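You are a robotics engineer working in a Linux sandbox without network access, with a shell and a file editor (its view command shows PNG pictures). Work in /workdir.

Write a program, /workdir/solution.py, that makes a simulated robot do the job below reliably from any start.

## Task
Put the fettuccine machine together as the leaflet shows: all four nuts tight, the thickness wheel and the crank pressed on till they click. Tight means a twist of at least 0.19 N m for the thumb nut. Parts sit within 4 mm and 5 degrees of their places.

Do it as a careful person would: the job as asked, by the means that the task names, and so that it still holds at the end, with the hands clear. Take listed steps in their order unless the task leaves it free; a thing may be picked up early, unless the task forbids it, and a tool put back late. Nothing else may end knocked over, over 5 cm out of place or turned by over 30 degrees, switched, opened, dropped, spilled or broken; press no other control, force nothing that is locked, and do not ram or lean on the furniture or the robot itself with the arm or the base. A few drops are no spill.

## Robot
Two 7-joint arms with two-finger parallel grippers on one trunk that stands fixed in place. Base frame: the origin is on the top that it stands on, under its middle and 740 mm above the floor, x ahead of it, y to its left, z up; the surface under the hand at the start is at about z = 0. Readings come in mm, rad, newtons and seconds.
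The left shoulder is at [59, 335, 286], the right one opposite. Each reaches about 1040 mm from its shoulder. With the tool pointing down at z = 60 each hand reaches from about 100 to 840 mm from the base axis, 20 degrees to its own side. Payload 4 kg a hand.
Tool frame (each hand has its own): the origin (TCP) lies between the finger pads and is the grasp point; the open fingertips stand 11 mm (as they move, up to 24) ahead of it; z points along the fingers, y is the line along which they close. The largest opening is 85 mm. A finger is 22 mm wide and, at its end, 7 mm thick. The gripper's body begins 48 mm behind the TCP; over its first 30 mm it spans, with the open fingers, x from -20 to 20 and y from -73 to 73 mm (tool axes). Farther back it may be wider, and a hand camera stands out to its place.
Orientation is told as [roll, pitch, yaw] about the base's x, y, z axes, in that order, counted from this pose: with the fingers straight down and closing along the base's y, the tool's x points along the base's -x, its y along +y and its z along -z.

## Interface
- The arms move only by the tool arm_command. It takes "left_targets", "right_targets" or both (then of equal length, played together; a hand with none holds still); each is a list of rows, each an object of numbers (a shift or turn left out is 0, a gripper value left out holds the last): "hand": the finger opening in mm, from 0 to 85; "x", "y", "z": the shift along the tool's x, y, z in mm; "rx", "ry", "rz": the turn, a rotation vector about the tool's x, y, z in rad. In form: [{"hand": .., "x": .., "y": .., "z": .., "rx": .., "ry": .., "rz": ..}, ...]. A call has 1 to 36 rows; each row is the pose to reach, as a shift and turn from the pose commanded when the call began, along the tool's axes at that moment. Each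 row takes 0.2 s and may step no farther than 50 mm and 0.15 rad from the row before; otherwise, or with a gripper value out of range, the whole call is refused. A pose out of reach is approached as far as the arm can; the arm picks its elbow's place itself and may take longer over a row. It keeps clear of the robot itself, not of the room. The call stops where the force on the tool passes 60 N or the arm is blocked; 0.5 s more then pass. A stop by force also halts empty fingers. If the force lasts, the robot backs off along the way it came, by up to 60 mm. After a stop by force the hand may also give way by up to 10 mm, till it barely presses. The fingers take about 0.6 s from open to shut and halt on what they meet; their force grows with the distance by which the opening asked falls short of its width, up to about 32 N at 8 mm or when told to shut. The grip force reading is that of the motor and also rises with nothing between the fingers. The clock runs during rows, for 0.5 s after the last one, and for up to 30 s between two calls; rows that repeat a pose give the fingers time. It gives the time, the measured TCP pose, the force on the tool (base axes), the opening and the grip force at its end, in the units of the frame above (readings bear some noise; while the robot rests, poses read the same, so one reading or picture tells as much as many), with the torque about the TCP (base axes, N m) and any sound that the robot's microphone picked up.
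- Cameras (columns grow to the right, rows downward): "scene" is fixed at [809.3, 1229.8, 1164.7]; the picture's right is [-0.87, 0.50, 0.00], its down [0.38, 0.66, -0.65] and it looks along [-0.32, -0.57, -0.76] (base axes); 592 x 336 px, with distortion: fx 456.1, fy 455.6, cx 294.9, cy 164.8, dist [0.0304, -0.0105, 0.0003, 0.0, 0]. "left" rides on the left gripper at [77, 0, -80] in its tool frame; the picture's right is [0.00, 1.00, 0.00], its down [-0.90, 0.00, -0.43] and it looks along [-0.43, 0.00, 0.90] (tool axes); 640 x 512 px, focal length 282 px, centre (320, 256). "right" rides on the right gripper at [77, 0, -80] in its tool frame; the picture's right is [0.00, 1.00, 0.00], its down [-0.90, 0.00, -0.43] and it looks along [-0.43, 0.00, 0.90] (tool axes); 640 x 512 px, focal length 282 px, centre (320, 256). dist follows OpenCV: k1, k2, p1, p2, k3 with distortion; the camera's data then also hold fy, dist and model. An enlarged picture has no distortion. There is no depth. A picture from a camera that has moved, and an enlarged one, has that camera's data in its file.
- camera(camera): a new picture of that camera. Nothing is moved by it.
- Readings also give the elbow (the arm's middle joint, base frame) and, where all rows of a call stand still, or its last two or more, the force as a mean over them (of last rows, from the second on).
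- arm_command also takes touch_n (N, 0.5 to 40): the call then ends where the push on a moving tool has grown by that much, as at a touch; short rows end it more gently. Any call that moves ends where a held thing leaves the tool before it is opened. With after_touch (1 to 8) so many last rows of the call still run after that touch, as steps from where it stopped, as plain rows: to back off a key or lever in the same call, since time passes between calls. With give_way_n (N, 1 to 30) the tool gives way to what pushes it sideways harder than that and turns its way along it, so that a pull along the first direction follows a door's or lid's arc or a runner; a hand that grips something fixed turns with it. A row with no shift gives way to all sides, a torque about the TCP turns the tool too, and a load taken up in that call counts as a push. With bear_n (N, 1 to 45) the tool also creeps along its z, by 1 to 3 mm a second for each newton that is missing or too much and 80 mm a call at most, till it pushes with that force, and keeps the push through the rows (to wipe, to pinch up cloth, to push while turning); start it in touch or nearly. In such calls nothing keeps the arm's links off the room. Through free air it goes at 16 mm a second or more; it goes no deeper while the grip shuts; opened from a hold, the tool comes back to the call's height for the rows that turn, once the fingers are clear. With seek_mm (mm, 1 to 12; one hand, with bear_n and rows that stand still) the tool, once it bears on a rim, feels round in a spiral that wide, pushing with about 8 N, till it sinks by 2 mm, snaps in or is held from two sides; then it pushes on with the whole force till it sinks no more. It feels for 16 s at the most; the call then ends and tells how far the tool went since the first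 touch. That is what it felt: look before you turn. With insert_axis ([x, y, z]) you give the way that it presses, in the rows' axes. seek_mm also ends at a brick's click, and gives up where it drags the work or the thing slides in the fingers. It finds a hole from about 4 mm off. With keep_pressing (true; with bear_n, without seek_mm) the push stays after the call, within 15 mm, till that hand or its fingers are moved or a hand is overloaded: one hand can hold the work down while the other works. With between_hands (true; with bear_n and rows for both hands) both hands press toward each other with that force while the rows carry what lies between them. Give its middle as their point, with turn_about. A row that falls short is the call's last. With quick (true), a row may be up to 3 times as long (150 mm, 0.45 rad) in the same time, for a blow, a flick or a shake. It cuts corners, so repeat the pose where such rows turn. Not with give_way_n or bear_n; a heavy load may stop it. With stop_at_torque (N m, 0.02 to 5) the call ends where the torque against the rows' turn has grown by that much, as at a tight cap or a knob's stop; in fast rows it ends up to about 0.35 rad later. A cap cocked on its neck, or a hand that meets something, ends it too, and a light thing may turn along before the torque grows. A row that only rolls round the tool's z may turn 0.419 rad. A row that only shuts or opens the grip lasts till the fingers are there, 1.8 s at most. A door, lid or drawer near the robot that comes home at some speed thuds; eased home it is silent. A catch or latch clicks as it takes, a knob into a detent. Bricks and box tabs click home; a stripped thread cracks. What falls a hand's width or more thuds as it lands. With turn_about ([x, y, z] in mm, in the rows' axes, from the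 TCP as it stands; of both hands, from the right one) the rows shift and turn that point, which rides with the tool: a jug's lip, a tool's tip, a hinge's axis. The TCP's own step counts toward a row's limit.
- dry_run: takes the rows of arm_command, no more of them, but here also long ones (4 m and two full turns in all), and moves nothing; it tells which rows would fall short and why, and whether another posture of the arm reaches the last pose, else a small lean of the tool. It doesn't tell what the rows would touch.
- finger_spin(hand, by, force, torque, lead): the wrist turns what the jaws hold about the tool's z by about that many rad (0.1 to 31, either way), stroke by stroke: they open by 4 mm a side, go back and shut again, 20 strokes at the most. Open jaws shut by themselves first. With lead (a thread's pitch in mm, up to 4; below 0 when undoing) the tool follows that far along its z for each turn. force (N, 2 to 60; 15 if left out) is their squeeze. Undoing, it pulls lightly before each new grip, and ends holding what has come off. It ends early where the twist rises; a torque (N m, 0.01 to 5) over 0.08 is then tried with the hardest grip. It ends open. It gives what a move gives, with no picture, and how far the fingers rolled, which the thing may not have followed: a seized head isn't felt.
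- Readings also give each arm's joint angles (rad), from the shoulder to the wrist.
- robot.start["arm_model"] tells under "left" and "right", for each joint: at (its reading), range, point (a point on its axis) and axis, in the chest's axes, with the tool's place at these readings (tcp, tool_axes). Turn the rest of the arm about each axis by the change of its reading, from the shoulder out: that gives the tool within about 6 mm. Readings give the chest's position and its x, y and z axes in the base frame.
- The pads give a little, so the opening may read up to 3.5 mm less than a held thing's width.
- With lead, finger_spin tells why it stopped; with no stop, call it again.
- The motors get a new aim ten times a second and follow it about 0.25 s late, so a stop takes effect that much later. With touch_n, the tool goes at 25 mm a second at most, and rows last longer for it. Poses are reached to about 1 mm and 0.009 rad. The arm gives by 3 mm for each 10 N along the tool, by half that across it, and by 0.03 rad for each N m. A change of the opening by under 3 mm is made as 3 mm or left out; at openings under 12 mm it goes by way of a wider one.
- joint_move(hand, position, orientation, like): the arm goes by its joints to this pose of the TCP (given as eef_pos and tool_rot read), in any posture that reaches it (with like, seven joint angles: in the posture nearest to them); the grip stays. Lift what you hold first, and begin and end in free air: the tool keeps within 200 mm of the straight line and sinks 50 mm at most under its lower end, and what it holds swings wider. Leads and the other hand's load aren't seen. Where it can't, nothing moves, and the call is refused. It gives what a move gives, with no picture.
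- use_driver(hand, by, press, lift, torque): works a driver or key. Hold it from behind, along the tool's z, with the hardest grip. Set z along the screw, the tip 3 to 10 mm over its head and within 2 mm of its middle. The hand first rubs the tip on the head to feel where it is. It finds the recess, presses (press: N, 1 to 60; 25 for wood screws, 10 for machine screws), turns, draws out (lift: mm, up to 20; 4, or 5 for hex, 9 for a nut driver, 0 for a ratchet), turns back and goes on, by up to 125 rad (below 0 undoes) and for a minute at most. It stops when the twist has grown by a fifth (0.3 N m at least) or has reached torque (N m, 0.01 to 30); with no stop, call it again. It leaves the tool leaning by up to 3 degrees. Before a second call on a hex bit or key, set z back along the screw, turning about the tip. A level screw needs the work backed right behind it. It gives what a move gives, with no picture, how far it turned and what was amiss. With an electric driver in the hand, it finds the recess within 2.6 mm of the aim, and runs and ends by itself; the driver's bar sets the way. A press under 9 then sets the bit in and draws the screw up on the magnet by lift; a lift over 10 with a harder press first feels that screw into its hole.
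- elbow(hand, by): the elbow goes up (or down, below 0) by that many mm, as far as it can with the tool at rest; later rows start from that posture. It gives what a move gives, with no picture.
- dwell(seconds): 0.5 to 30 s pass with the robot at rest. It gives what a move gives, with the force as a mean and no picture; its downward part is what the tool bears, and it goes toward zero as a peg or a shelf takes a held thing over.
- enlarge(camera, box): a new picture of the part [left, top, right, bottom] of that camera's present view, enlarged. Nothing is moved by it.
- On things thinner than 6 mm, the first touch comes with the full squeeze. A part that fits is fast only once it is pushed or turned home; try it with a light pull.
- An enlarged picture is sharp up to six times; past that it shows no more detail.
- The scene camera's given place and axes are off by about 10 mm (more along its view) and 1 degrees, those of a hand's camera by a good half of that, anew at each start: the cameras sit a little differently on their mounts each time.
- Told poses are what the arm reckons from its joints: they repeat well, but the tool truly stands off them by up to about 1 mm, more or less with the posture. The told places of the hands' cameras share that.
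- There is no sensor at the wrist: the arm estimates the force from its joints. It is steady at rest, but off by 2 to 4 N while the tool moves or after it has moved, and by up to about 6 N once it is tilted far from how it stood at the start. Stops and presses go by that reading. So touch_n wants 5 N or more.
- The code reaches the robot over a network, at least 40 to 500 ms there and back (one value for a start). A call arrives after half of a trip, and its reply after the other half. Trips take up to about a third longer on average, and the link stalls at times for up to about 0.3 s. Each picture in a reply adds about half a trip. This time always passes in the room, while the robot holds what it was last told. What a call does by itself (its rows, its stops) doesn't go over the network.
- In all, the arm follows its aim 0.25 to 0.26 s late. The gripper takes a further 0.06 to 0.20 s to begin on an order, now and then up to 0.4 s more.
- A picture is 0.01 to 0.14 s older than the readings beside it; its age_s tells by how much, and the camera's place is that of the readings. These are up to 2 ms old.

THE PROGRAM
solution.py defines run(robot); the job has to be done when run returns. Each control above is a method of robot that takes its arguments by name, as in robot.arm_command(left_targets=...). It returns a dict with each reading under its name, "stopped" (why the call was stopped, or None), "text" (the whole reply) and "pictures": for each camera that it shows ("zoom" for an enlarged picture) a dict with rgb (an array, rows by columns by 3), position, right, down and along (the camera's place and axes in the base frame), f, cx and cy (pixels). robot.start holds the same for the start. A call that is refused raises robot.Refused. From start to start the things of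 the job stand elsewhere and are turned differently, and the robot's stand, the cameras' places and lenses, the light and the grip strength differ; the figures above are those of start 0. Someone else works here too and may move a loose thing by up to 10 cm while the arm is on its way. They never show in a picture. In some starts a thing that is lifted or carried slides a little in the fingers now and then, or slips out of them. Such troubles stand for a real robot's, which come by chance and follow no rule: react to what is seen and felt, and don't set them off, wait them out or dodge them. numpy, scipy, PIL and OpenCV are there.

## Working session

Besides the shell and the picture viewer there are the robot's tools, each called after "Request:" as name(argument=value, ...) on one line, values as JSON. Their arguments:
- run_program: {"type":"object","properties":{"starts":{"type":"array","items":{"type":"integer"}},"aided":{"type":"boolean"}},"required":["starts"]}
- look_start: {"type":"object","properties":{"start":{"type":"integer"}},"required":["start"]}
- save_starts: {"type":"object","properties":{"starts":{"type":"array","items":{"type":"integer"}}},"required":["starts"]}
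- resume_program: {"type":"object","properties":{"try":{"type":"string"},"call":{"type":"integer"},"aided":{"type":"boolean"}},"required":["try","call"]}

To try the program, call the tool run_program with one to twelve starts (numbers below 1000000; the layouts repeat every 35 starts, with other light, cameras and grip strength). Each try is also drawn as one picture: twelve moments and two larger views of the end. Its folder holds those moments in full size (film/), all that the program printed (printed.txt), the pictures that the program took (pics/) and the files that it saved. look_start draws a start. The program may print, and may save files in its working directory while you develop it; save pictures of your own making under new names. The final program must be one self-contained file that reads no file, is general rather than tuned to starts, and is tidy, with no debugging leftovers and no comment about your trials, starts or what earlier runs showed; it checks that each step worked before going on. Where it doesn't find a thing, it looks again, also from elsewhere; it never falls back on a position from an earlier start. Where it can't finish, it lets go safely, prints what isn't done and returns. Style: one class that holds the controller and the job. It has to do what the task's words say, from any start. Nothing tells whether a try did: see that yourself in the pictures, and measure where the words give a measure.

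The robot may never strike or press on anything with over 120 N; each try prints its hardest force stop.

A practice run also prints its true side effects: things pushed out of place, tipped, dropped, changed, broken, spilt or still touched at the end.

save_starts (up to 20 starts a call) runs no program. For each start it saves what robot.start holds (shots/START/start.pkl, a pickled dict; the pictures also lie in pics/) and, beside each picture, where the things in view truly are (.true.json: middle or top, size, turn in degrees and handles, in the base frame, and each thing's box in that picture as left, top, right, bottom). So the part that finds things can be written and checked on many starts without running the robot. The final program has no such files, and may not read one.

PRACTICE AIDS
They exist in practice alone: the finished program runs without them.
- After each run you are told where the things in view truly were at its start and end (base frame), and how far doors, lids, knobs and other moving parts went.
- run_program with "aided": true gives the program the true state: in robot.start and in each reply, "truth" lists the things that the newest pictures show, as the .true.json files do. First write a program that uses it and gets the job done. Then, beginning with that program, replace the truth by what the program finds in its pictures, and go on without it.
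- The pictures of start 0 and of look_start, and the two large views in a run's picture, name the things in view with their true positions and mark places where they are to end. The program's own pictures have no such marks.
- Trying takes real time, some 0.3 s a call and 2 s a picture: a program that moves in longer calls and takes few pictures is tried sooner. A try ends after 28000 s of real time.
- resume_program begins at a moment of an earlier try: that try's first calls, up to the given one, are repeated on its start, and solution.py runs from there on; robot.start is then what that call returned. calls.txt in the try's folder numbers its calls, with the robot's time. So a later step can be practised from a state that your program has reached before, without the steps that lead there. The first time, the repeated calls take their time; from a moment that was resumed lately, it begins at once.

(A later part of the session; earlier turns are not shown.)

```bash
cd /workdir && cat src/h_job.py
```

```text
    def machine(self, but=None):
        """The solids of the frame and of the parts in it."""
        shapes = [moved(blank(part.shape), self.frame @ pose) for part, pose in [(FRAME, np.eye(4))] + self.built
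                  if part is not but]
        return np.concatenate([NO_SOLIDS] + [shape.solids for shape in shapes])

    def spot(self, view, part, middle, radius):
        """The likeliest pose of a part in a picture, after its likeness."""
        others, found = self.machine(), []
        for rest in part.rests:
            for _, pose in search(view, part, rest, middle, radius, 4):
                pose = align([view], part, settle(view, part, pose, others=others), others)
                found += [(likeness(view, part, p, others), p) for p in [pose] + [pose @ turn(Z, np.pi)] * (part is LONG)]
        return max(found, key=lambda c: c[0])

    def survey(self):
        """Note where the parts lie, to either side of the frame."""
        for middle, parts in (((310, 0, 20), (SMOOTH, CHUTE)), ((330, 670, 20), (DISH, BAR, NUT, WHEEL, CRANK))):
            view = self.look(middle, 420, 1.3)
            for part in parts:
                found = search(view, part, part.rests[0], middle, 230, 1 + (part is SMOOTH or part is BAR))
                self.places[part.name] = [pose[:3, 3] for _, pose in found]
        for part in (SHORT, LONG, COMB):
            self.places[part.name] = sorted(self.places[SMOOTH.name], key=lambda p: p[0], reverse=part is not COMB)

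    def find(self, part):
        """A picture that shows the part, and the part's pose."""
        self.grip(max(self.opening(), 60))
        for heading in (180, 250):
            for middle in self.places[part.name]:
                view = self.look((*middle[:2], 20), 300, 1.5, heading * DEG, (25 if part is COMB else 10) * DEG)
                score, pose = self.spot(view, part, middle, 130)
                if score > LIKELY:
                    return view, pose
        raise RuntimeError("it is not to be seen")

    # ------------------------------------------------------------ the frame

    def find_frame(self):
        middle = (330, 310, 100) if self.frame is None else carry(self.frame, (-20, 0, 100))
        whole = FRAME._replace(shape=join(FRAME.shape, *(moved(part.shape, pose) for part, pose in self.built)))
        for heading, distance in ((180, 380), (240, 400), (120, 440)):
            view = self.look(middle, distance, 1.3, heading * DEG)
            fits = [settle(view, whole, pose, 5, 14) for _, pose in search(view, whole, np.eye(4), middle, 170, 3)]
            score, pose = max(((edge_score(view, whole.shape, pose)[0], pose) for pose in fits), key=lambda c: c[0])
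            if score > 0.4:
                self.frame = flat(*pose[:2, 3], 0, yaw_of(pose))
                return view
        raise RuntimeError("the frame is not to be seen")

    def calibrate(self, first):
        """Learn from several views of the frame how the camera sits on the hand."""
        middle = carry(self.frame, (-20, 0, 100))
        views = [first] + [self.look(middle, distance, zoom, heading * DEG, slant * DEG) for distance, zoom, heading, slant
                           in ((300, 1.4, 80, 12), (230, 1.1, 180, -8), (300, 1.4, 280, 12))]
        p = fit(views, FRAME.shape, lambda p, k: (views[k].camera @ nudge(p[6:]), self.frame @ nudge(p[:6])),
                [8, 8, 0.3, 1e-4, 1e-4, 0.05, 6, 6, 8, 0.012, 0.012, 0.012], (14, 10, 7, 5, 3, 2, 1.5, 1.2))
        self.frame, self.mount = self.frame @ flat(*p[:2], 0, p[5]), nudge(p[6:])

    def face_frame(self):
        """Slide the frame to the middle between the trays and turn its crank side to the left."""
        left, right = min(p[1] for p in self.places[BAR.name]), np.mean([p[1] for p in self.places[SMOOTH.name]])
        goal = np.array([340, (left - 11 + right + AXLE_END) / 2, 0])
        for _ in range(6):
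            middle = carry(self.frame, (-20, 0, 0))
            slide, spin = goal - middle, wrap(90 * DEG - yaw_of(self.frame))
            if np.linalg.norm(slide) < 15 and abs(spin) < 8 * DEG:
                return
            self.drag_frame(middle, slide, spin)
            self.find_frame()
        raise RuntimeError("the frame does not follow the hand")

    def drag_frame(self, middle, slide, spin):
        """Hold the frame by its gearbox, slide it, then turn it about its middle as far as the arm can."""
        lag = np.sign(spin) * min(7 * DEG, abs(spin))       # the fingers give by so much before the frame turns
        slides = [shift(*slide * t) for t in np.linspace(0, 1, int(np.linalg.norm(slide) / 6) + 2)]
        turns = [shift(*middle + slide) @ turn(Z, spin * t) @ shift(*-middle)
                 for t in np.linspace(0, 1, int(abs(spin) / 0.06) + 2)]
        plans = []
        for lean in (0, 15, 28):
            for flip in (0, np.pi):
                grasp = turn(Y, lean * DEG) @ turn(Z, flip) @ DOWN @ shift(z=-20)
                gearbox = self.frame @ shift(-120, 0, CHEEK_TOP - 24)
                path = [m @ gearbox @ grasp for m in slides]
                path += [m @ gearbox @ turn(Z, lag * min(k / 3, 1)) @ grasp for k, m in enumerate(turns)]
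                checks = np.unique(np.r_[0:len(path):8, len(path) - 1])
                eases = np.minimum.accumulate([self.ease(path[k]) for k in checks])
                reach = checks[eases > 0.12].max(initial=-1)
                plans.append((reach, min(eases[-1], 0.3) - lean / 1000, path[:reach + 1]))
        path = max(plans, key=lambda plan: plan[:2])[2]
        if not path:
            raise RuntimeError("the frame is out of reach")
        self.grip(82)
        self.travel(shift(z=60) @ path[0])
        if self.feel(path[0], touch=8) < 4:
            self.grip(0)
            self.play(path)
        self.grip(85)
        self.rise()

    def follow_frame(self, view):
        """Refresh the frame's pose from a close picture."""
        others = self.machine(but=FRAME)
        if self.part:
            others = np.concatenate([others, moved(self.part.shape, view.tool @ self.held).solids])
        pose = settle(view, FRAME, self.frame, 0.7, 6, others, 1.5)
        score, count = edge_score(view, FRAME.shape, pose, others)
        if score > 0.4:
            self.frame = pose
        return score, count

    # ------------------------------------------------------------ handling a part

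    def holds(self, part, pose, seat):
        """The ways to take the part, as (turn that leaves it looking the same, grasp), best first."""
        count = min(part.symmetry[1], 8)
        if part is CRANK:       # it goes on with its arm level, as it lies
            seat = seat @ turn(X, np.sign(pose[2, 1]) * 90 * DEG)
        there = [min(self.ease(self.frame @ seat @ grasp), 0.3) for grasp in part.grasps]
        ways = [(min(self.ease(pose @ twin @ grasp), there[k]) - 0.03 * (k // 2), twin, grasp)
                for twin in (turn(Z, 2 * np.pi * n / count) for n in range(count)) for k, grasp in enumerate(part.grasps)]
        return [way[1:] for way in sorted(ways, key=lambda way: -way[0]) if way[0] > 0]

    def pick(self, part, seat):
        view, pose = self.find(part)
        for twin, grasp in self.holds(part, pose, seat)[:4]:
            self.grip(max(part.width + 8, 14))
            self.travel(pose @ twin @ grasp @ shift(z=-60))
            close = self.snap(pose[:3, 3], 1.25)
            pose = align([view, close], part, pose, self.machine(), 7)
            if likeness(close, part, pose, self.machine(), ends=False) < LIKELY:
                raise RuntimeError("it is no longer where it was")
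            self.move(pose @ twin @ grasp @ shift(z=-50))
            if self.feel(pose @ twin @ grasp) < 3:
                break
            self.move(self.tool() @ shift(z=-40))
        else:
            raise RuntimeError("the fingers do not get at it")
        if abs(self.grip(0) - part.width) > min(2.0, 0.4 * part.width):
            self.grip(max(part.width, self.opening()) + 10)
            raise RuntimeError("the fingers did not close on it")
        self.part, self.held = part, inverse(grasp)
        self.lift(40, stride=12)

    def follow_part(self, view):
        """Refresh the pose of the part in the fingers, where it may have slid."""
        def tried(start):
            p = fit([view], self.part.shape, lambda p, _: (view.camera, view.tool @ slid(p + start) @ self.held),
                    [2, 0.5, 1.5, 0.02, 0.04, 0.01], (8, 5, 3, 2, 1.5)) + start
            score = likeness(view, self.part, view.tool @ slid(p) @ self.held, ends=False)
            return score - 0.004 * np.linalg.norm(p * [1, 1, 1, 40, 40, 40]), p

        def slid(p):
            return shift(z=18) @ nudge(p) @ shift(z=-18)

        starts = [np.array([x, 0, z, 0, a, 0]) for x, z in ((0, 0), (-6, 0), (6, 0), (0, 5)) for a in (0, -0.13, 0.13)]
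        score, p = max(map(tried, starts), key=lambda c: c[0])
        self.held = slid(p) @ self.held
        return score

    def hand_for(self, pose):
        """Where the tool is when the part in hand has this pose in the frame's axes."""
        return self.frame @ pose @ inverse(self.held)

    def aim(self, pose):
        """Bring the part in hand to a pose in the frame's axes, corrected by pictures of both."""
        self.go_above(self.hand_for(pose))
        for _ in range(2):
            view = self.snap((self.tool() @ self.held)[:3, 3], 1.1)
            self.follow_part(view)
            score, count = self.follow_frame(view)
            if score < 0.3 and count > 150:
                self.find_frame()
                raise RuntimeError("the frame has moved")
            if self.feel(self.hand_for(pose)) > 3:
                raise RuntimeError("something is in its way")

    def lower(self, seat, hover, stop=0.0, within=2.5):
        """Lower the part in hand from `hover` to `stop` above its seat."""
        self.aim(shift(z=hover) @ seat)
        if self.feel(self.hand_for(shift(z=stop) @ seat)) > within:
            raise RuntimeError("it does not go in")
        self.let_go()
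        self.move(self.tool() @ shift(z=-65))

    def let_go(self, by=3.5):
        self.part = None
        self.grip(max(self.opening() + 2 * by, 13))

    def inspect(self, part, seat):
        """How a part sits in the machine: its likeness and its step from the seat."""
        view = self.snap(carry(self.frame, seat[:3, 3]), 1.15)
        self.built.append((part, seat))
        self.follow_frame(view)
        self.built.pop()
        others = self.machine()

        def tried(start):
            p = fit([view], part.shape, lambda p, _: (view.camera, self.frame @ seat @ start @ nudge(p)),
                    [1, 1, 2, 0.03, 0.03, 0.02], (6, 4, 2.5, 1.5), others)
            return likeness(view, part, self.frame @ seat @ start @ nudge(p), others, ends=False), step_of(start @ nudge(p))

        starts = [turn(X, a * DEG) for a in range(-96, 97, 6)] if part is CRANK else [shift(z=z) for z in (0, 3, 6, 10)]
        return max(map(tried, starts), key=lambda c: c[0])

    def press(self, direction):
        """Push on in small steps till the part clicks, then take the push back."""
        steps = 0
        while not self.clicked and steps < 24 and -direction @ self.now["left_ft_force"] < 42:
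            self.move(shift(*1.5 * direction) @ self.tool())
            steps += 1
        self.move(shift(*-(1.5 * steps + 8) * direction) @ self.tool())
        return self.clicked

    # ------------------------------------------------------------ setting the parts in

    def set_dish(self, seat):
        """Down in front of the chute's guides, then back over the rim."""
        self.aim(shift(0, -25, 150) @ seat)
        for pose in (shift(0, -25, 15), shift(0, 0, 8)):
            if self.feel(self.hand_for(pose @ seat)) > 3:
                raise RuntimeError("something is in its way")
        self.follow_part(self.snap((self.tool() @ self.held)[:3, 3]))
        self.feel(self.hand_for(shift(z=8) @ seat))
        if self.feel(self.hand_for(seat)) > 2:
            raise RuntimeError("it does not go in")
        self.let_go()
        self.lift(140)

    def set_roller(self, seat):
        """The fingers do not fit beside a neighbour, so such a roller is let go in the mouth of its slots."""
        self.lower(seat, 42, 19 if seat[1, 3] < max(ROLLER_Y) else 2)

    def set_comb(self, seat):
        self.lower(seat, 48, 15)

    def set_bar(self, seat):
        self.lower(seat, 33)

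    def set_nut(self, seat):
        self.lower(seat, 18, 5.5)

    def set_wheel(self, seat):
        self.lower(seat, 17, 1, 4)

    def set_chute(self, seat):
        self.lower(seat, 52, 1, 4)

    def set_crank(self, seat):
        """The socket goes over the axle with the arm level, as it lay; let go, the arm swings down."""
        level = max((seat @ turn(X, a * DEG) for a in (-90, 90)), key=lambda pose: -self.hand_for(pose)[2, 2])
        self.aim(shift(x=24) @ level)
        if self.feel(self.hand_for(shift(x=2) @ level), touch=8) > 4:
            self.move(shift(*25 * self.frame[:3, 0]) @ self.tool())
            raise RuntimeError("it does not go on")
        self.let_go()
        self.move(self.tool() @ shift(z=-60))

    # ------------------------------------------------------------ making them fast

    def tighten_nut(self, seat, step):
        """Run the nut down its stud. Once it is seen to be down, turn it as hard as the fingers can."""
        down = step[2] < 0.8
        grasp = max((self.frame @ shift(z=step[2]) @ seat @ grasp for grasp in NUT.grasps), key=self.ease)
        self.grip(NUT.width + 10)
        self.travel(shift(z=20) @ grasp)
        if self.feel(grasp) > 3:
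            raise RuntimeError("the fingers do not get at it")
        if down:
            self.call("finger_spin", hand="left", by=6.3, force=60, torque=0.8)
        for _ in range(0 if down else 4):
            if self.call("finger_spin", hand="left", by=15, force=15, torque=0.3, lead=1.0):
                break
        self.lift(60)
        return down

    def press_wheel(self, seat, step):
        top = self.frame @ seat @ shift(z=20 + step[2])
        top = max((top @ turn(Z, a) @ DOWN @ shift(z=-tip_depth(0)) for a in (0, np.pi)), key=self.ease)
        self.grip(0)
        self.travel(shift(z=10) @ top)
        self.feel(top)
        done = self.press(-Z)
        self.lift(60)
        return done

    def press_crank(self, seat, step):
        """The side of the shut fingers pushes the hub, while the right hand stands against the gearbox."""
        out = self.frame[:3, 0]
        tips = DOWN @ shift(-11, 0, -tip_depth(0))
        backing = self.frame @ shift(-138, -15, 100) @ turn(Y, -20 * DEG) @ turn(Z, np.pi) @ tips
        pushing = self.frame @ seat @ shift(24 + step[0], 0, -8) @ tips
        for hand, pose, away in (("right", backing, -out), ("left", pushing, out)):
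            self.grip(0, hand)
            self.travel(shift(*12 * away) @ pose, hand)
            self.feel(shift(*-3 * away) @ pose, hand)
        done = self.press(-out)
        self.move(shift(*-20 * out) @ self.tool("right"), "right")
        self.park_right()
        self.lift(70)
        return done

    # ------------------------------------------------------------ the job

    def install(self, part, seat, set_in, fasten=None):
        """Fetch a part, set it in and make it fast, going back as far as needed after a mishap."""
        placed, self.clicked = False, False
        for _ in range(8):
            try:
                if not placed:
                    if not self.part:
                        self.pick(part, seat)
                    set_in(seat)
                score, step = self.inspect(part, seat)
                placed = score > LIKELY and abs(step[2]) < (8 if part is NUT else 3)
                if not placed:
                    raise RuntimeError("it does not sit in its place")
                if not fasten or fasten(seat, step):
                    self.built.append((part, seat @ nudge(step * [1, 1, 0, 0, 0, 1])))
                    return
            except RuntimeError as mishap:
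                print(f"{part.name}: {mishap}")
                self.places[part.name].insert(0, self.tool()[:3, 3])
                self.rise()
        raise RuntimeError(f"the {part.name} could not be fitted")

    def steps(self):
        """The leaflet: each part, its seat in the frame's axes, and how it is set in and made fast."""
        yield DISH, shift(z=PLATE_TOP), self.set_dish
        for part, y in zip((SMOOTH, SMOOTH, SHORT, LONG), ROLLER_Y):
            yield part, shift(0, y, AXLE_Z), self.set_roller
        yield COMB, shift(0, COMB_Y, SLOT_FLOOR - 11.1), self.set_comb
        for x in (-CHEEK_X, CHEEK_X):
            yield BAR, shift(x, 0, CHEEK_TOP), self.set_bar
        for x, y in ((-1, -1), (1, 1), (-1, 1), (1, -1)):
            yield NUT, shift(x * CHEEK_X, y * STUD_Y, BAR_TOP), self.set_nut, self.tighten_nut
        yield WHEEL, shift(PIN_X, 0, CHEEK_TOP + 1), self.set_wheel, self.press_wheel
        yield CHUTE, shift(0, GUIDE_Y, 96), self.set_chute
        yield CRANK, shift(AXLE_END - 16, ROLLER_Y[-1], AXLE_Z), self.set_crank, self.press_crank

    def assemble(self):
        self.park_right()
        self.calibrate(self.find_frame())
        self.survey()
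        self.face_frame()
        for step in self.steps():
            self.install(*step)
        self.rise()
```

```bash
cd /workdir && cat src/a_head.py src/b_solids.py src/b_z_arm.py src/c_models.py
```

```text
"""Puts the fettuccine machine together in the order of its leaflet.

Every part is known as a solid model. The hand camera finds a part by fitting the model's edges to a
picture: on the table before it is gripped, in the fingers before it is set in, and in the machine
afterwards. Lengths are in mm, angles in rad, and a pose is a 4 x 4 matrix.
"""
from collections import namedtuple
from functools import cache

import cv2
import numpy as np
from scipy.optimize import least_squares
from scipy.spatial.transform import Rotation

DEG = np.pi / 180
X, Y, Z = np.eye(3)


# ---------------------------------------------------------------- poses

def shift(x=0.0, y=0.0, z=0.0):
    pose = np.eye(4)
    pose[:3, 3] = x, y, z
    return pose


def turn(axis, angle=1.0):
    pose = np.eye(4)
    pose[:3, :3] = cv2.Rodrigues(np.asarray(axis, float) * angle)[0]
    return pose


def nudge(step):
    """The pose of a shift (first three numbers) and a rotation vector (last three)."""
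    return shift(*step[:3]) @ turn(step[3:6])


def step_of(pose):
    return np.r_[pose[:3, 3], Rotation.from_matrix(pose[:3, :3]).as_rotvec()]


def flat(x, y, z, yaw):
    return shift(x, y, z) @ turn(Z, yaw)


def inverse(pose):
    out = np.eye(4)
    out[:3, :3] = pose[:3, :3].T
    out[:3, 3] = -pose[:3, :3].T @ pose[:3, 3]
    return out


def carry(pose, points):
    return np.asarray(points, float) @ pose[:3, :3].T + pose[:3, 3]


def yaw_of(pose):
    return np.arctan2(pose[1, 0], pose[0, 0])


def wrap(angle):
    return (angle + np.pi) % (2 * np.pi) - np.pi


def unit(vectors):
    return vectors / np.maximum(np.linalg.norm(vectors, axis=-1, keepdims=True), 1e-9)


def apart(a, b):
    """Distance and angle between two poses."""
    step = step_of(inverse(a) @ b)
    return np.linalg.norm(step[:3]), np.linalg.norm(step[3:])


# ---------------------------------------------------------------- solid models

# solids: convex bodies, each as FACES planes (n, d) with n.p + d <= 0 inside; points and tangents:
# samples of the sharp edges; rods: (end, end, radius) of the round bodies, whose outline depends on the view.
Shape = namedtuple("Shape", "solids points tangents rods")
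FACES = 12
NO_SOLIDS, NO_POINTS = np.zeros((0, FACES, 4)), np.zeros((0, 3))


def samples_on(length, gap=2.5):
    count = max(2, int(round(length / gap)))
    return (np.arange(count)[:, None] + 0.5) / count


def line(a, b):
    a, b = np.asarray(a, float), np.asarray(b, float)
    t = samples_on(np.linalg.norm(b - a))
    return Shape(NO_SOLIDS, a + t * (b - a), np.tile(unit(b - a), (len(t), 1)), [])


def ring(centre, radius, axis=2):
    u, v = np.roll(np.eye(3), -axis, 0)[1:]
    a = 2 * np.pi * samples_on(2 * np.pi * radius, 1.5)
    return Shape(NO_SOLIDS, centre + radius * (np.cos(a) * u + np.sin(a) * v), np.cos(a) * v - np.sin(a) * u, [])


def join(*shapes):
    return Shape(*(np.concatenate([s[k] for s in shapes]) for k in range(3)), sum((s.rods for s in shapes), []))


def prism(outline, low, high, axis=2):
    """A convex outline, given in the two axes that follow `axis`, swept along that axis."""
    w, u, v = np.roll(np.eye(3), -axis, 0)
    low, high = sorted((low, high))
    corners = np.array([a * u + b * v for a, b in outline])
    planes, edges = [np.r_[w, -high], np.r_[-w, low]], []
    for a, b in zip(corners, np.roll(corners, -1, 0)):
        normal = unit(np.cross(b - a, w))
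        normal *= np.sign(normal @ (a - corners.mean(0)))
        planes.append(np.r_[normal, -normal @ a])
        edges += [line(a + low * w, b + low * w), line(a + high * w, b + high * w), line(a + low * w, a + high * w)]
    return join(*edges)._replace(solids=np.array([planes + planes[:1] * (FACES - len(planes))]))


def box(xs, ys, zs):
    return prism([(xs[0], ys[0]), (xs[1], ys[0]), (xs[1], ys[1]), (xs[0], ys[1])], *zs)


def blank(shape):
    """The same body without edges: it only hides things."""
    return Shape(shape.solids, NO_POINTS, NO_POINTS, [])


def rod(at, radius, low, high, axis=2, rims=True):
    w, u, v = np.roll(np.eye(3), -axis, 0)
    angles = np.arange(FACES - 2) * 2 * np.pi / (FACES - 2)
    body = blank(prism(at + radius * np.c_[np.cos(angles), np.sin(angles)], low, high, axis))
    ends = [at[0] * u + at[1] * v + h * w for h in (low, high)]
    return join(body._replace(rods=[(*ends, radius)]), *(ring(end, radius, axis) for end in ends if rims))


def moved(shape, pose):
    normals = shape.solids[..., :3] @ pose[:3, :3].T
    solids = np.concatenate([normals, (shape.solids[..., 3] - normals @ pose[:3, 3])[..., None]], -1)
    return Shape(solids, carry(pose, shape.points), shape.tangents @ pose[:3, :3].T,
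                 [(carry(pose, a), carry(pose, b), r) for a, b, r in shape.rods])


def inside(solids, points, margin=0.0):
    hit = np.zeros(len(points), bool)
    for planes in solids:
        hit |= (points @ planes[:, :3].T + planes[:, 3]).max(1) < margin
    return hit


def fused(*shapes):
    """Shapes joined into one body: edges that vanish in a flat face or inside the body are dropped."""
    shape = join(*shapes)
    u = unit(np.cross(shape.tangents, [0.31, 0.53, 0.79]))
    v = np.cross(shape.tangents, u)
    angles = np.arange(24) * np.pi / 12
    filled = sum(inside(shape.solids, shape.points + 0.2 * (np.cos(a) * u + np.sin(a) * v), 1e-6) for a in angles)
    keep = (abs(filled - 12) > 1) & (filled < 22)
    return shape._replace(points=shape.points[keep], tangents=shape.tangents[keep])


def hidden(solids, eye, points):
    """Which points cannot be seen from the eye."""
    rays = points - eye
    rays *= 1 - 0.8 / np.linalg.norm(rays, axis=1, keepdims=True)
    out = np.zeros(len(points), bool)
    for planes in solids:
        rate = rays @ planes[:, :3].T
        with np.errstate(divide="ignore", invalid="ignore"):
            t = -(planes[:, :3] @ eye + planes[:, 3] + 0.1) / rate
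        enter = np.where(rate < 0, t, 0).max(1)
        leave = np.where(rate >= 0, t, 1).min(1)
        out |= np.maximum(enter, 0) < np.minimum(leave, 1)
    return out


def outline(shape, eye):
    """Points and tangents of all edges, with the outlines of the round bodies as seen from the eye."""
    parts = [shape]
    for a, b, radius in shape.rods:
        axis = unit(b - a)
        toward = eye - a - axis * (axis @ (eye - a))
        lean = min(radius / np.linalg.norm(toward), 1.0)
        for side in (-1, 1):
            out = radius * (lean * unit(toward) + side * np.sqrt(1 - lean ** 2) * np.cross(axis, unit(toward)))
            parts.append(line(a + out, b + out))
    return join(*parts)[1:3]


# ---------------------------------------------------------------- the arm

DOWN = np.diag([-1.0, 1.0, -1.0, 1.0])      # the tool pointing down, closing along y
LENS_TILT = np.arcsin(0.43)
LENS = shift(77, 0, -80) @ turn(Y, -LENS_TILT) @ turn(Z, 90 * DEG)


def tip_depth(opening):
    """How far the fingertips stand ahead of the TCP."""
    return 11 + 57.15 * (np.sqrt(1 - ((opening / 2 - 5) / 57.15) ** 2) - 0.761)


def finger_solids(opening):
    half, parts = opening / 2, [box((-39, 39), (-45, 45), (-150, -52))]
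    for side in (-1, 1):
        parts += [box((-12.5, 12.5), (side * (half - 1), side * (half + 9)), (-20, tip_depth(opening) + 1.5)),
                  box((-15, 15), (side * (half + 2), side * (half + 19)), (-22, tip_depth(opening) - 18)),
                  box((-21, 21), (side * 3, side * (half + 36)), (-60, tip_depth(opening) - 37))]
    return join(*parts)


def arm_chain(model, joints):
    """The tool's pose and the points on the joints' axes, in the chest's axes."""
    pose, points = np.eye(4), []
    for angle, at, point, axis in zip(joints, model["at"], model["point"], model["axis"]):
        points.append(carry(pose, point))
        joint = turn(unit(np.array(axis)), angle - at)
        joint[:3, 3] = point - joint[:3, :3] @ point
        pose = pose @ joint
    tool = shift(*model["tcp"])
    tool[:3, :3] = np.transpose(model["tool_axes"])
    return pose @ tool, np.array(points)


def arm_posture(model, pose):
    """Joint angles with the elbow up that reach the pose (chest's axes), and how far they stay from their limits."""
    wrist = carry(pose, [0, 0, -309]) - model["point"][1]
    bearing = np.arctan2(wrist[1], wrist[0])
    guess = np.array([bearing * model["axis"][0][2], 0.3, 0, 1.7, 0, 1.1, 0])
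    twist = step_of(inverse(arm_chain(model, guess)[0]) @ pose)
    guess[6] = wrap(twist[5] * np.sign(np.dot(model["axis"][6], model["tool_axes"][2])))

    def miss(joints):
        return np.r_[step_of(inverse(pose) @ arm_chain(model, joints)[0]) * [1, 1, 1, 300, 300, 300], 3 * joints[2]]

    solution = least_squares(miss, guess, method="lm", xtol=1e-4, ftol=1e-4, max_nfev=250)
    joints = wrap(solution.x)
    low, high = np.transpose(model["range"])
    spare = min((joints - low).min(), (high - joints).min())
    return joints, spare if np.linalg.norm(solution.fun[:6]) < 1 else -1.0



# ---------------------------------------------------------------- the machine and its parts

# The frame's axes: origin on the table midway between the cheeks, x toward the crank, y toward the chute.
PLATE_TOP, CHEEK_TOP, STUD_TOP, PIN_TOP, SLOT_FLOOR, BAR_TOP = 12.0, 125.0, 150.0, 136.0, 96.7, 139.0
CHEEK_X, STUD_Y, PIN_X, COMB_Y, GUIDE_Y, AXLE_END = 87.0, 80.0, -122.0, -62.0, 63.0, 117.0
ROLLER_Y = (41.0, 15.0, -15.0, -41.0)
AXLE_Z = SLOT_FLOOR + 5
CHUTE_PLATE = shift(0, -1.8, 33.4) @ turn(X, 41.7 * DEG)        # the chute's sloping face in the chute's axes


def frame_shape():
    parts = [prism([(-95, 0), (95, 0), (95, 10.5), (93.5, PLATE_TOP), (-93.5, PLATE_TOP), (-95, 10.5)], -139, 97.5, 0),
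             box((-138, -96), (-29.5, 29.5), (PLATE_TOP, CHEEK_TOP)), rod((PIN_X, 0), 3, CHEEK_TOP, PIN_TOP)]
    slots = [(COMB_Y, 2.45)] + [(y, 5.45) for y in reversed(ROLLER_Y)]
    ends = [(-92, 0)] + [(y + side * half, 1.9) for y, half in slots for side in (-1, 1)] + [(92, 0)]
    for side in (-1, 1):
        parts += [box((side * 78, side * 96), (-92, 92), (PLATE_TOP, SLOT_FLOOR)),
                  box((side * 67, side * 78), (GUIDE_Y - 2.5, GUIDE_Y + 2.5), (91.5, 96))]
        for (a, bevel_a), (b, bevel_b) in zip(ends[::2], ends[1::2]):
            tooth = [(a, SLOT_FLOOR), (b, SLOT_FLOOR), (b, CHEEK_TOP - 2.1), (b - bevel_b, CHEEK_TOP),
                     (a + bevel_a, CHEEK_TOP), (a, CHEEK_TOP - 2.1)]
            parts.append(prism(tooth, side * 78, side * 96, 0))
        for end in (-1, 1):
            jaw = [(GUIDE_Y + end * y, z) for y, z in ((2.5, 91.5), (7.8, 91.5), (7.8, 124), (3.8, 124), (2.5, 122.3))]
            parts += [rod((side * CHEEK_X, end * STUD_Y), 2.9, CHEEK_TOP, STUD_TOP - 1),
                      prism(jaw, side * 67, side * 78, 0)]
    return fused(*parts)


def dish_shape():
    parts = [blank(box((-65, 65), (-70, 70), (0, 3)))]
    for side in (-1, 1):
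        parts += [blank(box((side * 62.3, side * 64.9), (-68, 68), (0, 17.4))),
                  blank(box((-63, 63), (side * 67.3, side * 69.9), (0, 17.4)))]
        for inset, z in ((0, 17.4), (2.7, 17.4), (0.1, 0.3)):
            parts += [line((side * (65 - inset), -63, z), (side * (65 - inset), 63, z)),
                      line((-58, side * (70 - inset), z), (58, side * (70 - inset), z))]
    return join(*parts)


def roller_shape(grooved, axle_end=94.0):
    barrel = [rod((0, 0), 12.5, -76, 76, 0)]
    if grooved:
        barrel = [rod((0, 0), 10.25, -75, 75, 0, rims=False)]
        barrel += [rod((0, 0), 12.45, x - 3.25 - 1.25 * (x < -70), x + 3.25 + 1.25 * (x > 70), 0)
                   for x in 13 * np.arange(-5.5, 6)]
    return fused(rod((0, 0), 4.95, -93.5, axle_end - 0.5, 0), *barrel)


def comb_shape():
    teeth = [box((x - 2.8, x + 2.8), (-1.85, 1.85), (0.3, 11.1)) for x in 13 * np.arange(-5, 6)]
    ribs = [box((side * 74, side * 76), (-3.75, 3.75), (8, 23.7)) for side in (-1, 1)]
    return fused(box((-93.8, 93.8), (-1.85, 1.85), (11.1, 25.5)), *teeth, *ribs)


def bar_shape():
    return join(box((-10.95, 10.95), (-92, 92), (0, 13.8)), *(ring((0, y, 13.8), 3.7) for y in (-STUD_Y, STUD_Y)))


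def nut_shape():
    return join(fused(rod((0, 0), 12.2, 4, 17), rod((0, 0), 9, 0, 4)), ring((0, 0, 17.4), 5.05))


def wheel_shape():
    body = fused(rod((0, 0), 14.8, 4.8, 19.9), rod((0, 0), 16.1, 3.3, 4.8), rod((0, 0), 9, 0, 3.3))
    return join(body, ring((0, 0, 20.1), 8.9))


def chute_shape():
    sloping = [box((-66, 66), (0, 76.1), (-2.5, 0))]
    sloping += [box((side * 63.2, side * 66), (13.3, 76.1), (0, 7.25)) for side in (-1, 1)]
    return fused(box((-74.8, 74.8), (-1.9, 1.9), (0, 25.8)), box((-66, 66), (-1.9, 1.9), (25.8, 33.5)),
                 moved(join(*sloping), CHUTE_PLATE))


def crank_shape():
    """The origin is the mouth of the socket; the arm hangs down."""
    return join(rod((0, 0), 9.5, 0, 24.1, 0), ring((0, 0, 0), 6.5, 0), box((19.5, 23.3), (-5.8, 5.8), (-75.8, -8)),
                rod((0, -70), 9.5, 31, 78, 0, rims=False), rod((0, -70), 6.4, 78, 84, 0))


# A colour is a list of ranges (lowest, highest) of log brightness, warmth (red over blue) and redness.
STEEL = [((4.1, -0.02, -0.12), (9, 0.78, 0.12))]
BRASS = [((0, 0.4, -1), (9, 9, -0.11)), ((5.3, -0.1, -1), (9, 9, 0.1))]
BLACK = [((0, 0.05, -0.12), (5.3, 0.65, 0.12)), ((0, -0.3, -0.2), (3.3, 0.9, 0.2))]
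WHITE = [((4.6, -0.08, -0.15), (9, 0.7, 0.12))]
RED = [((0, 0, 0.13), (9, 9, 9))]

# core: points well inside the body; symmetry: how many turns about its own x and z leave it looking the same;
# rests: the ways in which it lies, the usual one first; grasps: poses of the fingertips in its axes, best first;
# width: what the fingers hold of it.
Part = namedtuple("Part", "name shape core colour symmetry rests grasps width")
ROUND = 360


def part_of(name, shape, rests, grasps=(), width=0.0, colour=(), symmetry=(1, 1)):
    spots = np.random.default_rng(0).uniform(shape.points.min(0), shape.points.max(0), (6000, 3))
    grasps = [grasp @ turn(Z, flip) @ DOWN @ shift(z=-tip_depth(width)) for grasp in grasps for flip in (0, np.pi)]
    return Part(name, shape, spots[inside(shape.solids, spots, -0.8)][:200], colour, symmetry, rests, grasps, width)


def symmetry_at(part, rest):
    """How many turns about the upright leave a part at rest looking the same."""
    return part.symmetry[1] if abs(rest[2, 2]) > 0.99 else 1


def roller(name, shape, colour, ends):
    return part_of(name, shape, [shift(z=23.5)], [shift(x, 0, -6) for x in (0, -26, 26)], 24.7, colour, (ROUND, ends))


ACROSS = turn(Z, 90 * DEG)
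FRAME = part_of("frame", frame_shape(), [np.eye(4)])
DISH = part_of("flour dish", dish_shape(), [shift(z=4)], [shift(0, -68.65, 4.8)], 2.8, WHITE, (1, 2))
# Held 9 mm off its middle and leaning a little, the hand and its camera pass between the cheeks.
DISH.grasps[:] = [g @ shift(-9, 0, tip_depth(3)) @ turn(Y, 7 * DEG) @ shift(z=-tip_depth(3)) for g in DISH.grasps]
SMOOTH = roller("smooth roller", roller_shape(False), STEEL, 2)
SHORT = roller("short grooved roller", roller_shape(True), BRASS, 2)
LONG = roller("long grooved roller", roller_shape(True, AXLE_END), BRASS, 1)
COMB = part_of("comb", comb_shape(), [shift(z=19)], [shift(x, 0, 14) for x in (0, -26, 26)], 3.7, BLACK, (1, 2))
BAR = part_of("bearing bar", bar_shape(), [shift(z=4)], [shift(0, y, 3.5) @ ACROSS for y in (0, -25, 25)], 22, RED, (2, 2))
NUT = part_of("thumb nut", nut_shape(), [shift(z=3)], [shift(z=5)], 24.3, (), (1, ROUND))
WHEEL = part_of("thickness wheel", wheel_shape(), [shift(z=3)], [shift(z=7.5)], 29.6, (), (1, ROUND))
CHUTE = part_of("feed chute", chute_shape(), [shift(z=z) @ turn(X, -a * DEG) for z, a in ((7, 1.8), (5, 20), (5, 58))],
                [CHUTE_PLATE @ shift(x, 40, 0.6) @ ACROSS for x in (-64.6, 64.6)], 2.8, RED)
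CRANK = part_of("crank", crank_shape(), [shift(z=13.5) @ turn(X, 90 * DEG)],
                [turn(X, -90 * DEG) @ shift(3.3, 0, -4.3) @ turn(Y, 14 * DEG)], 19)
AXLE_TIP = rod((0, 0), 4.95, 98, AXLE_END - 0.5, 0)     # what tells the long roller from the short one
```

```bash
cd /workdir && cat src/d_vision.py src/d_z_search.py tools/devtail.py tmp/full.py tools/build.sh tools/last.sh
```

```text
# ---------------------------------------------------------------- fitting models to pictures

# image: smoothed RGB; camera and tool: their poses in the base frame; cover: solids of the fingers there.
View = namedtuple("View", "image f centre camera tool cover")
Match = namedtuple("Match", "points normals found weight")
EDGE_STEP = 5.0         # grey levels a pixel that count as half an edge
CELL, BINS = 2.0, 8     # mm a cell of a plan of the table; edge directions told apart


def project(view, points):
    """Pixels of points given in the camera's axes."""
    return view.centre + view.f * points[:, :2] / np.maximum(points[:, 2:], 1.0)


def sample(image, pixels):
    pixels = pixels.astype(np.float32)
    return cv2.remap(image, pixels[..., 0], pixels[..., 1], cv2.INTER_LINEAR, borderMode=cv2.BORDER_REPLICATE)


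def in_picture(view, pixels, margin=3):
    return ((pixels > margin) & (pixels < np.array(view.image.shape[1::-1]) - 1 - margin)).all(-1)


def visible_edges(view, shape, pose, others=NO_SOLIDS):
    """Edge points of the shape that the view shows, with their pixels and their normals in the picture."""
    to_camera = inverse(view.camera) @ pose
    eye = inverse(to_camera)[:3, 3]
    points, tangents = outline(shape, eye)
    pixels = project(view, carry(to_camera, points))
    along = project(view, carry(to_camera, points + 0.1 * tangents)) - pixels
    depth = carry(to_camera, points)[:, 2]
    keep = np.flatnonzero(in_picture(view, pixels) & (depth > 15)
                          & (np.linalg.norm(along, axis=1) * depth > 0.03 * view.f))
    keep = keep[~hidden(shape.solids, eye, points[keep])]
    keep = keep[~hidden(np.concatenate([view.cover, others]), view.camera[:3, 3], carry(pose, points[keep]))]
    return points[keep], pixels[keep], unit(along[keep])[:, ::-1] * [1, -1]


def match_edges(view, shape, pose, reach, others=NO_SOLIDS):
    """For each visible edge point, the clearest nearby step in the picture across that edge."""
    points, pixels, normals = visible_edges(view, shape, pose, others)
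    if not len(points):
        return Match(points, normals, pixels, np.zeros(0))
    steps = np.arange(-np.ceil(2 * reach + 1), np.ceil(2 * reach + 1) + 0.1, 0.5)
    across = pixels[:, None] + steps[:, None] * normals[:, None]
    sideways = normals[:, None, ::-1] * [1, -1]
    profile = sum(sample(view.image, across + k * sideways) for k in (-1.5, 0, 1.5)) / 3
    slope = np.sqrt(((profile[:, 2:] - profile[:, :-2]) ** 2).mean(2))
    before, here, after = slope[:, :-2], slope[:, 1:-1], slope[:, 2:]
    offset = steps[2:-2] + 0.25 * (before - after) / np.minimum(before - 2 * here + after, -1e-6)
    strength = here ** 2 / (here ** 2 + EDGE_STEP ** 2) * ((here >= before) & (here > after))
    best = (strength * np.sqrt(here) * np.exp(-0.5 * (steps[2:-2] / reach) ** 2)).argmax(1)
    rows = np.arange(len(points))
    weight = strength[rows, best]
    return Match(points, normals, pixels + normals * np.where(weight > 0, offset[rows, best], 0)[:, None], weight)


def misses(view, match, to_camera):
    return ((project(view, carry(to_camera, match.points)) - match.found) * match.normals).sum(1)


def fit(views, shape, place, slack, reaches=(6, 4, 2.5, 1.5, 1.2), others=NO_SOLIDS):
    """The numbers p for which the shape's edges lie best on the pictures.

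    place(p, k) gives the poses of the camera and of the shape for view k; slack is how far from zero
    each number is expected to be.
    """
    slack = np.asarray(slack, float)
    p = np.zeros(len(slack))

    def residual(q):
        poses = [place(q, k) for k in range(len(views))]
        return np.concatenate([misses(v, m, inverse(c) @ s) for v, m, (c, s) in zip(views, matches, poses)])

    for reach in reaches:
        matches = []
        for k, view in enumerate(views):
            camera, pose = place(p, k)
            matches.append(match_edges(view._replace(camera=camera), shape, pose, reach, others))
        strength = np.concatenate([m.weight for m in matches])
        for _ in range(4):
            r = residual(p)
            jacobian = np.stack([(residual(p + d) - r) * 100 for d in np.diag(slack / 100)], 1)
            weighted = jacobian.T * (0.2 * strength / (1 + (r / (0.5 * reach)) ** 2) ** 2)
            p = p - slack * np.linalg.solve(weighted @ jacobian + np.eye(len(p)), weighted @ r + p / slack)
    return p


def edge_score(view, shape, pose, others=NO_SOLIDS):
    """The share of the visible edge points that lie on an edge of the picture, and their number."""
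    match = match_edges(view, shape, pose, 1.2, others)
    hits = match.weight * np.exp(-0.5 * (misses(view, match, inverse(view.camera) @ pose) / 0.9) ** 2)
    return hits.sum() / max(len(hits), 1), len(hits)



def has_colour(rgb, colour):
    """From 0 to 1, how well each pixel lies within one of the colour's ranges of brightness, warmth and redness."""
    red, green, blue = np.moveaxis(np.log(rgb + 6), -1, 0)
    tones = np.stack([(red + green + blue) / 3, red - blue, 0.6 * red - green + 0.4 * blue], -1)
    out = np.zeros(rgb.shape[:-1], np.float32)
    for low, high in colour:
        margin = (np.minimum(tones - np.float32(low), np.float32(high) - tones) / np.float32([0.4, 0.16, 0.08])).min(-1)
        out = np.maximum(out, np.clip(margin + 0.5, 0, 1))
    return out


def settle(view, part, pose, rise=1.0, reach=5.0, others=NO_SOLIDS, slide=5.0):
    """Refine the pose of a part that rests on something: it may shift, and turn about the upright."""
    def place(p, _=0):
        return view.camera, shift(*p[:3]) @ pose @ turn(pose[2, :3], p[3])
    return place(fit([view], part.shape, place, [slide, slide, rise, slide / 130], np.geomspace(reach, 1.2, 5), others))[1]


def colour_score(view, part, pose, others=NO_SOLIDS):
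    """The share of the part's visible body that has the part's colour."""
    spots = carry(pose, part.core)
    pixels = project(view, carry(inverse(view.camera), spots))
    pixels = pixels[in_picture(view, pixels) & ~hidden(np.concatenate([view.cover, others]), view.camera[:3, 3], spots)]
    return has_colour(sample(view.image, pixels[None]), part.colour).mean() if len(pixels) and part.colour else 1.0


def likeness(view, part, pose, others=NO_SOLIDS, ends=True):
    """From 0 to 1, how much the picture looks as if the part lay there."""
    score, count = edge_score(view, part.shape, pose, others)
    score *= min(count / 20, 1) * (0.5 + 0.5 * colour_score(view, part, pose, others))
    if ends and (part is SHORT or part is LONG):
        tips = [edge_score(view, AXLE_TIP, pose @ turn(Z, a), others)[0] for a in (0, np.pi)]
        score *= np.clip(0.5 + (tips[0] - 0.35 if part is LONG else 0.35 - max(tips)) / 0.3, 0, 1)
    return score


def align(views, part, pose, others=NO_SOLIDS, reach=3.0):
    """Refine the pose of a part in all six ways; a tilt too slight to be told is left out."""
    middle = part.shape.points.mean(0)
    size = np.linalg.norm(part.shape.points - middle, axis=1).max()

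    def place(p, k=0):
        return views[k].camera, pose @ shift(*middle) @ nudge(p) @ shift(*-middle)

    slack = [4, 4, 4, 1e-6 if part.symmetry[0] == ROUND else 0.06, 0.06, 1e-6 if part.symmetry[1] == ROUND else 0.06]
    p = fit(views, part.shape, place, slack, np.geomspace(reach, 1.2, 5), others)
    if np.linalg.norm(np.cross(p[3:], pose[2, :3])) < 1.0 / size:
        p[3:] = pose[2, :3] * (p[3:] @ pose[2, :3])
    return place(p)[1]


def edge_maps(plan):
    """For each direction, how clearly each cell of a plan of the table shows such an edge."""
    dx, dy = cv2.Sobel(plan, -1, 1, 0, scale=0.125), cv2.Sobel(plan, -1, 0, 1, scale=0.125)
    xx, yy, xy = ((a * b).mean(2) for a, b in ((dx, dx), (dy, dy), (dx, dy)))
    energy = xx + yy + 1e-6
    strength = energy / (energy + EDGE_STEP ** 2 + cv2.blur(energy, (9, 9)))
    maps = []
    for angle in np.arange(BINS) * np.pi / BINS:
        c, s = float(np.cos(angle)), float(np.sin(angle))
        clear = cv2.dilate(strength * ((c * c * xx + 2 * c * s * xy + s * s * yy) / energy) ** 6, np.ones((3, 3)))
        maps.append(clear - 0.7 * cv2.blur(clear, (21, 21)))
    return maps


def some(rows, count):
    return rows[np.random.default_rng(0).permutation(len(rows))[:count]]


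def stencil(part, rest, eye):
    """How a part at rest looks from the eye: rows of x, y, z, edge direction (nan for its colour) and weight."""
    lying = moved(part.shape, rest)
    points, tangents = outline(lying, eye)
    along = tangents[:, :2] - (points - eye)[:, :2] * tangents[:, 2:] / (points - eye)[:, 2:]
    seen = ~hidden(lying.solids, eye, points) & (np.linalg.norm(along, axis=1) > 0.35)
    edges = some(np.c_[points, np.arctan2(along[:, 1], along[:, 0]) + np.pi / 2][seen], 150)
    groups = [(edges, 1.0)]
    if part.colour:
        across = np.c_[np.cos(edges[:, 3]), np.sin(edges[:, 3]), 0 * edges[:, 3]]
        halo = np.concatenate([edges[:, :3] + gap * across for gap in (-9, -5, 5, 9)])
        for x, y in ((-2, -2), (-2, 2), (2, -2), (2, 2)):
            halo = halo[~hidden(lying.solids, eye, 2 * (halo + [x, y, 0]) - eye)]
        groups += [(np.c_[spots, np.full(len(spots), np.nan)], weight)
                   for spots, weight in ((some(carry(rest, part.core), 70), 0.5), (some(halo, 70), -0.4))]
    rows = []
    for spots, weight in groups:
        far = np.linalg.norm(spots[:, :2] - edges[:, :2].mean(0), axis=1)
        share = 1 + (far / far.mean()) ** 3
        rows.append(np.c_[spots, weight * share / share.sum()])
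    return np.concatenate(rows)


def search(view, part, rest, middle, radius, count):
    """The best poses of a part near `middle`, each its pose at rest shifted and turned on the table."""
    body = carry(rest, part.shape.points)
    extent, level = np.linalg.norm(body[:, :2], axis=1).max() + 12, np.percentile(body[:, 2], 70)
    pad, span = int(extent / CELL) + 2, 2 * int(radius / CELL) + 1
    size = span + 2 * pad
    corner = np.asarray(middle[:2]) - CELL * (size // 2)
    x, y = np.meshgrid(*2 * [(np.arange(2 * size) - 0.5) * CELL / 2])
    table = np.c_[x.ravel(), y.ravel(), np.zeros(x.size)] + [*corner, level]
    pixels = project(view, carry(inverse(view.camera), table)).reshape(*x.shape, 2)
    plan = sample(view.image, pixels)
    maps = [cv2.resize(m * in_picture(view, pixels), (size, size), interpolation=cv2.INTER_AREA)
            for m in edge_maps(plan) + [has_colour(plan, part.colour)]]
    nadir = (view.camera[:2, 3] - corner) / CELL

    @cache
    def layer(storey, kind):
        scale = 1 - 4 * storey / (view.camera[2, 3] - level)
        return cv2.warpAffine(maps[kind], np.c_[scale * np.eye(2), (1 - scale) * nadir], (size, size))

    @cache
    def spots_at(sector):
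        return stencil(part, rest, carry(inverse(flat(*middle[:2], 0, sector / 3)), view.camera[:3, 3]))

    period = 2 * np.pi / symmetry_at(part, rest)
    best, best_yaw = np.full((span, span), -np.inf, np.float32), np.zeros((span, span))
    for yaw in np.linspace(0, period, max(1, int(period * extent / (1.4 * CELL))), endpoint=False):
        spots = spots_at(round(3 * yaw))
        cells = np.round(carry(turn(Z, yaw), spots[:, :3])[:, :2] / CELL).astype(int) + pad
        kinds = np.nan_to_num(np.round((spots[:, 3] + yaw) * BINS / np.pi) % BINS, nan=BINS).astype(int)
        storeys = np.round((spots[:, 2] - level) / 4).astype(int)
        total = np.zeros((span, span), np.float32)
        for (u, v), storey, kind, weight in zip(cells, storeys, kinds, spots[:, 4]):
            total = cv2.scaleAdd(layer(storey, kind)[v:v + span, u:u + span], weight, total)
        best_yaw[total > best] = yaw
        best = np.maximum(best, total)
    rows, columns = np.nonzero(best == cv2.dilate(best, np.ones((9, 9))))
    order = np.argsort(-best[rows, columns])[:count]
    return [(best[v, u], flat(*(corner + CELL * (np.array([u, v]) + pad)), 0, best_yaw[v, u]) @ rest)
            for v, u in zip(rows[order], columns[order])]


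import json, pickle, inspect, base64
np.set_printoptions(suppress=True, precision=1, linewidth=200, legacy='1.25')
U = np.array([1, 1, 1, 1 / DEG, 1 / DEG, 1 / DEG])
def true_of(A, name):
    return [t for t in A.now.get('truth') or [] if name in t['name']]
def true_err(A, part, pose):
    ts = true_of(A, part.name.split()[-1] if 'roller' not in part.name else part.name)
    c = carry(pose, (part.shape.points.min(0) + part.shape.points.max(0)) / 2)
    if not ts: return ''
    t = min(ts, key=lambda t: np.linalg.norm(c - t['centre']))
    return 'TRUE-EST %s tilt %s' % (t['centre'] - c, t.get('tilt'))
class Dev(Assembler):
    shots = 0
    calls = 0
    def call(self, control, **k):
        self.calls += 1
        try: return super().call(control, **k)
        finally:
            t = self.now['text']; r = self.now['stopped']
            s = [l for l in t.split('\n') if any(w in l.lower() for w in ('heard', 'sound', 'click', 'thud', 'crack'))]
            if s: print('   [%d] SOUND' % self.calls, s)
            if r and 'as much as was asked' not in r: print('   [%d] STOP' % self.calls, control, r[:110], self.tool()[:3, 3])
    def snap(self, target, zoom=1.0):
        v = super().snap(target, zoom)
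        self.shots += 1
        who = [f.function for f in inspect.stack()[1:4] if f.function not in ('look', 'run', '<listcomp>', '<module>', '<lambda>')]
        name = 'v%03d_%s' % (self.shots, who[0] if who else '')
        cv2.imwrite(name + '.png', self.now['pictures']['zoom']['rgb'][..., ::-1])
        pickle.dump(dict(view=tuple(v._replace(image=None)), frame=self.frame, held=self.held, part=self.part and self.part.name, opening=self.opening(), built=[(p.name, s) for p, s in self.built], truth=self.now.get('truth'), target=target), open(name + '.pkl', 'wb'))
        return v
    def spot(self, view, part, *a, **k):
        r = super().spot(view, part, *a, **k)
        print('  v%03d spot %s %.2f' % (self.shots, part.name, r[0]), r[1][:3, 3], step_of(r[1])[3:] / DEG, true_err(self, part, r[1]))
        return r
    def follow_part(self, view):
        h = self.held; r = super().follow_part(view)
        print('  v%03d hand %.2f' % (self.shots, r), step_of(inverse(h) @ self.held) * U, true_err(self, self.part, view.tool @ self.held))
        return r
    def follow_frame(self, view):
        f = self.frame; r = super().follow_frame(view)
        print('  v%03d frame %.2f n%d' % (self.shots, *r), (step_of(inverse(f) @ self.frame) * U)[[0, 1, 2, 5]])
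        return r
    def feel(self, goal, hand='left', *a, **k):
        r = super().feel(goal, hand, *a, **k)
        if r > 1.5: print('  [%d] feel left %.1f' % (self.calls, r), inspect.stack()[1].function, self.now[hand + '_ft_force'])
        return r
    def inspect(self, part, seat):
        r = super().inspect(part, seat)
        print('  v%03d inspect %s %.2f' % (self.shots, part.name, r[0]), r[1] * U, true_err(self, part, self.frame @ seat))
        return r
    def install(self, part, seat, *a):
        self.mark('%02d' % len(self.built), part.name); super().install(part, seat, *a)
    def tighten_nut(self, seat, step):
        y = lambda: [t['yaw'] for t in true_of(self, 'nut') if np.linalg.norm(carry(self.frame, seat[:3, 3]) - t['centre']) < 25]
        a = y(); c = self.calls; r = super().tighten_nut(seat, step); print('   tighten', r, a, y(), 'calls', self.calls - c); return r
    def press(self, d):
        p = self.tool()[:3, 3]; c = self.calls; r = super().press(d); print('   press', r, self.calls - c); return r
    def find_frame(self):
        r = super().find_frame(); print('  v%03d found frame' % self.shots, self.frame[:2, 3], '%.1f' % (yaw_of(self.frame) / DEG)); return r
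    def mark(self, tag, note=''):
        s = {k: v for k, v in self.__dict__.items() if k not in ('robot', 'now', 'built', 'part')}
        s['built'] = [(p.name, q) for p, q in self.built]; s['part'] = self.part and self.part.name
        pickle.dump(s, open('state_%s.pkl' % tag, 'wb'))
        print('== MARK', tag, note, 'call', self.calls, 't', self.now['time'])
    @classmethod
    def resume(cls, robot, blob, calls=None):
        A = cls.__new__(cls); A.part = None; A.clicked = False; A.__dict__.update(pickle.loads(base64.b64decode(blob))); A.robot = robot; A.now = dict(robot.start)
        parts = {p.name: p for p in globals().values() if isinstance(p, Part)}
        A.built = [(parts[n], q) for n, q in A.built]; A.part = parts.get(A.part); A.calls = calls or A.calls
        return A
_align = align
def align(views, part, pose, others=NO_SOLIDS, *a):
    r = _align(views, part, pose, others, *a)
    if len(views) > 1: print('       hover', step_of(inverse(pose) @ r) * U, 'z %.1f' % r[2, 3], ['%.2f' % likeness(v, part, r, others, ends=False) for v in views])
    return r
def run(robot):
    A=Dev(robot)
    try: A.assemble(); print('ALL DONE')
    except RuntimeError as e: print('FAILED',e)
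    print('.'*20+'\n'+'. '*900)
#!/bin/bash
# build.sh body.py [runs/NNN_startS/state_TAG.pkl] : production sources + a development body (+ STATE for Dev.resume)
cd /workdir; cat src/[a-h]_*.py tools/devtail.py "$1" > solution.py
if [ -n "$2" ]; then echo "STATE='$(base64 -w0 $2)'" >> solution.py; python3 -c "import pickle;print('resume at call',pickle.load(open('$2','rb'))['calls'])"; fi
python3 -c "import ast;ast.parse(open('solution.py').read())"
ls -d /workdir/runs/* | sort -V | tail -${1:-1}
```

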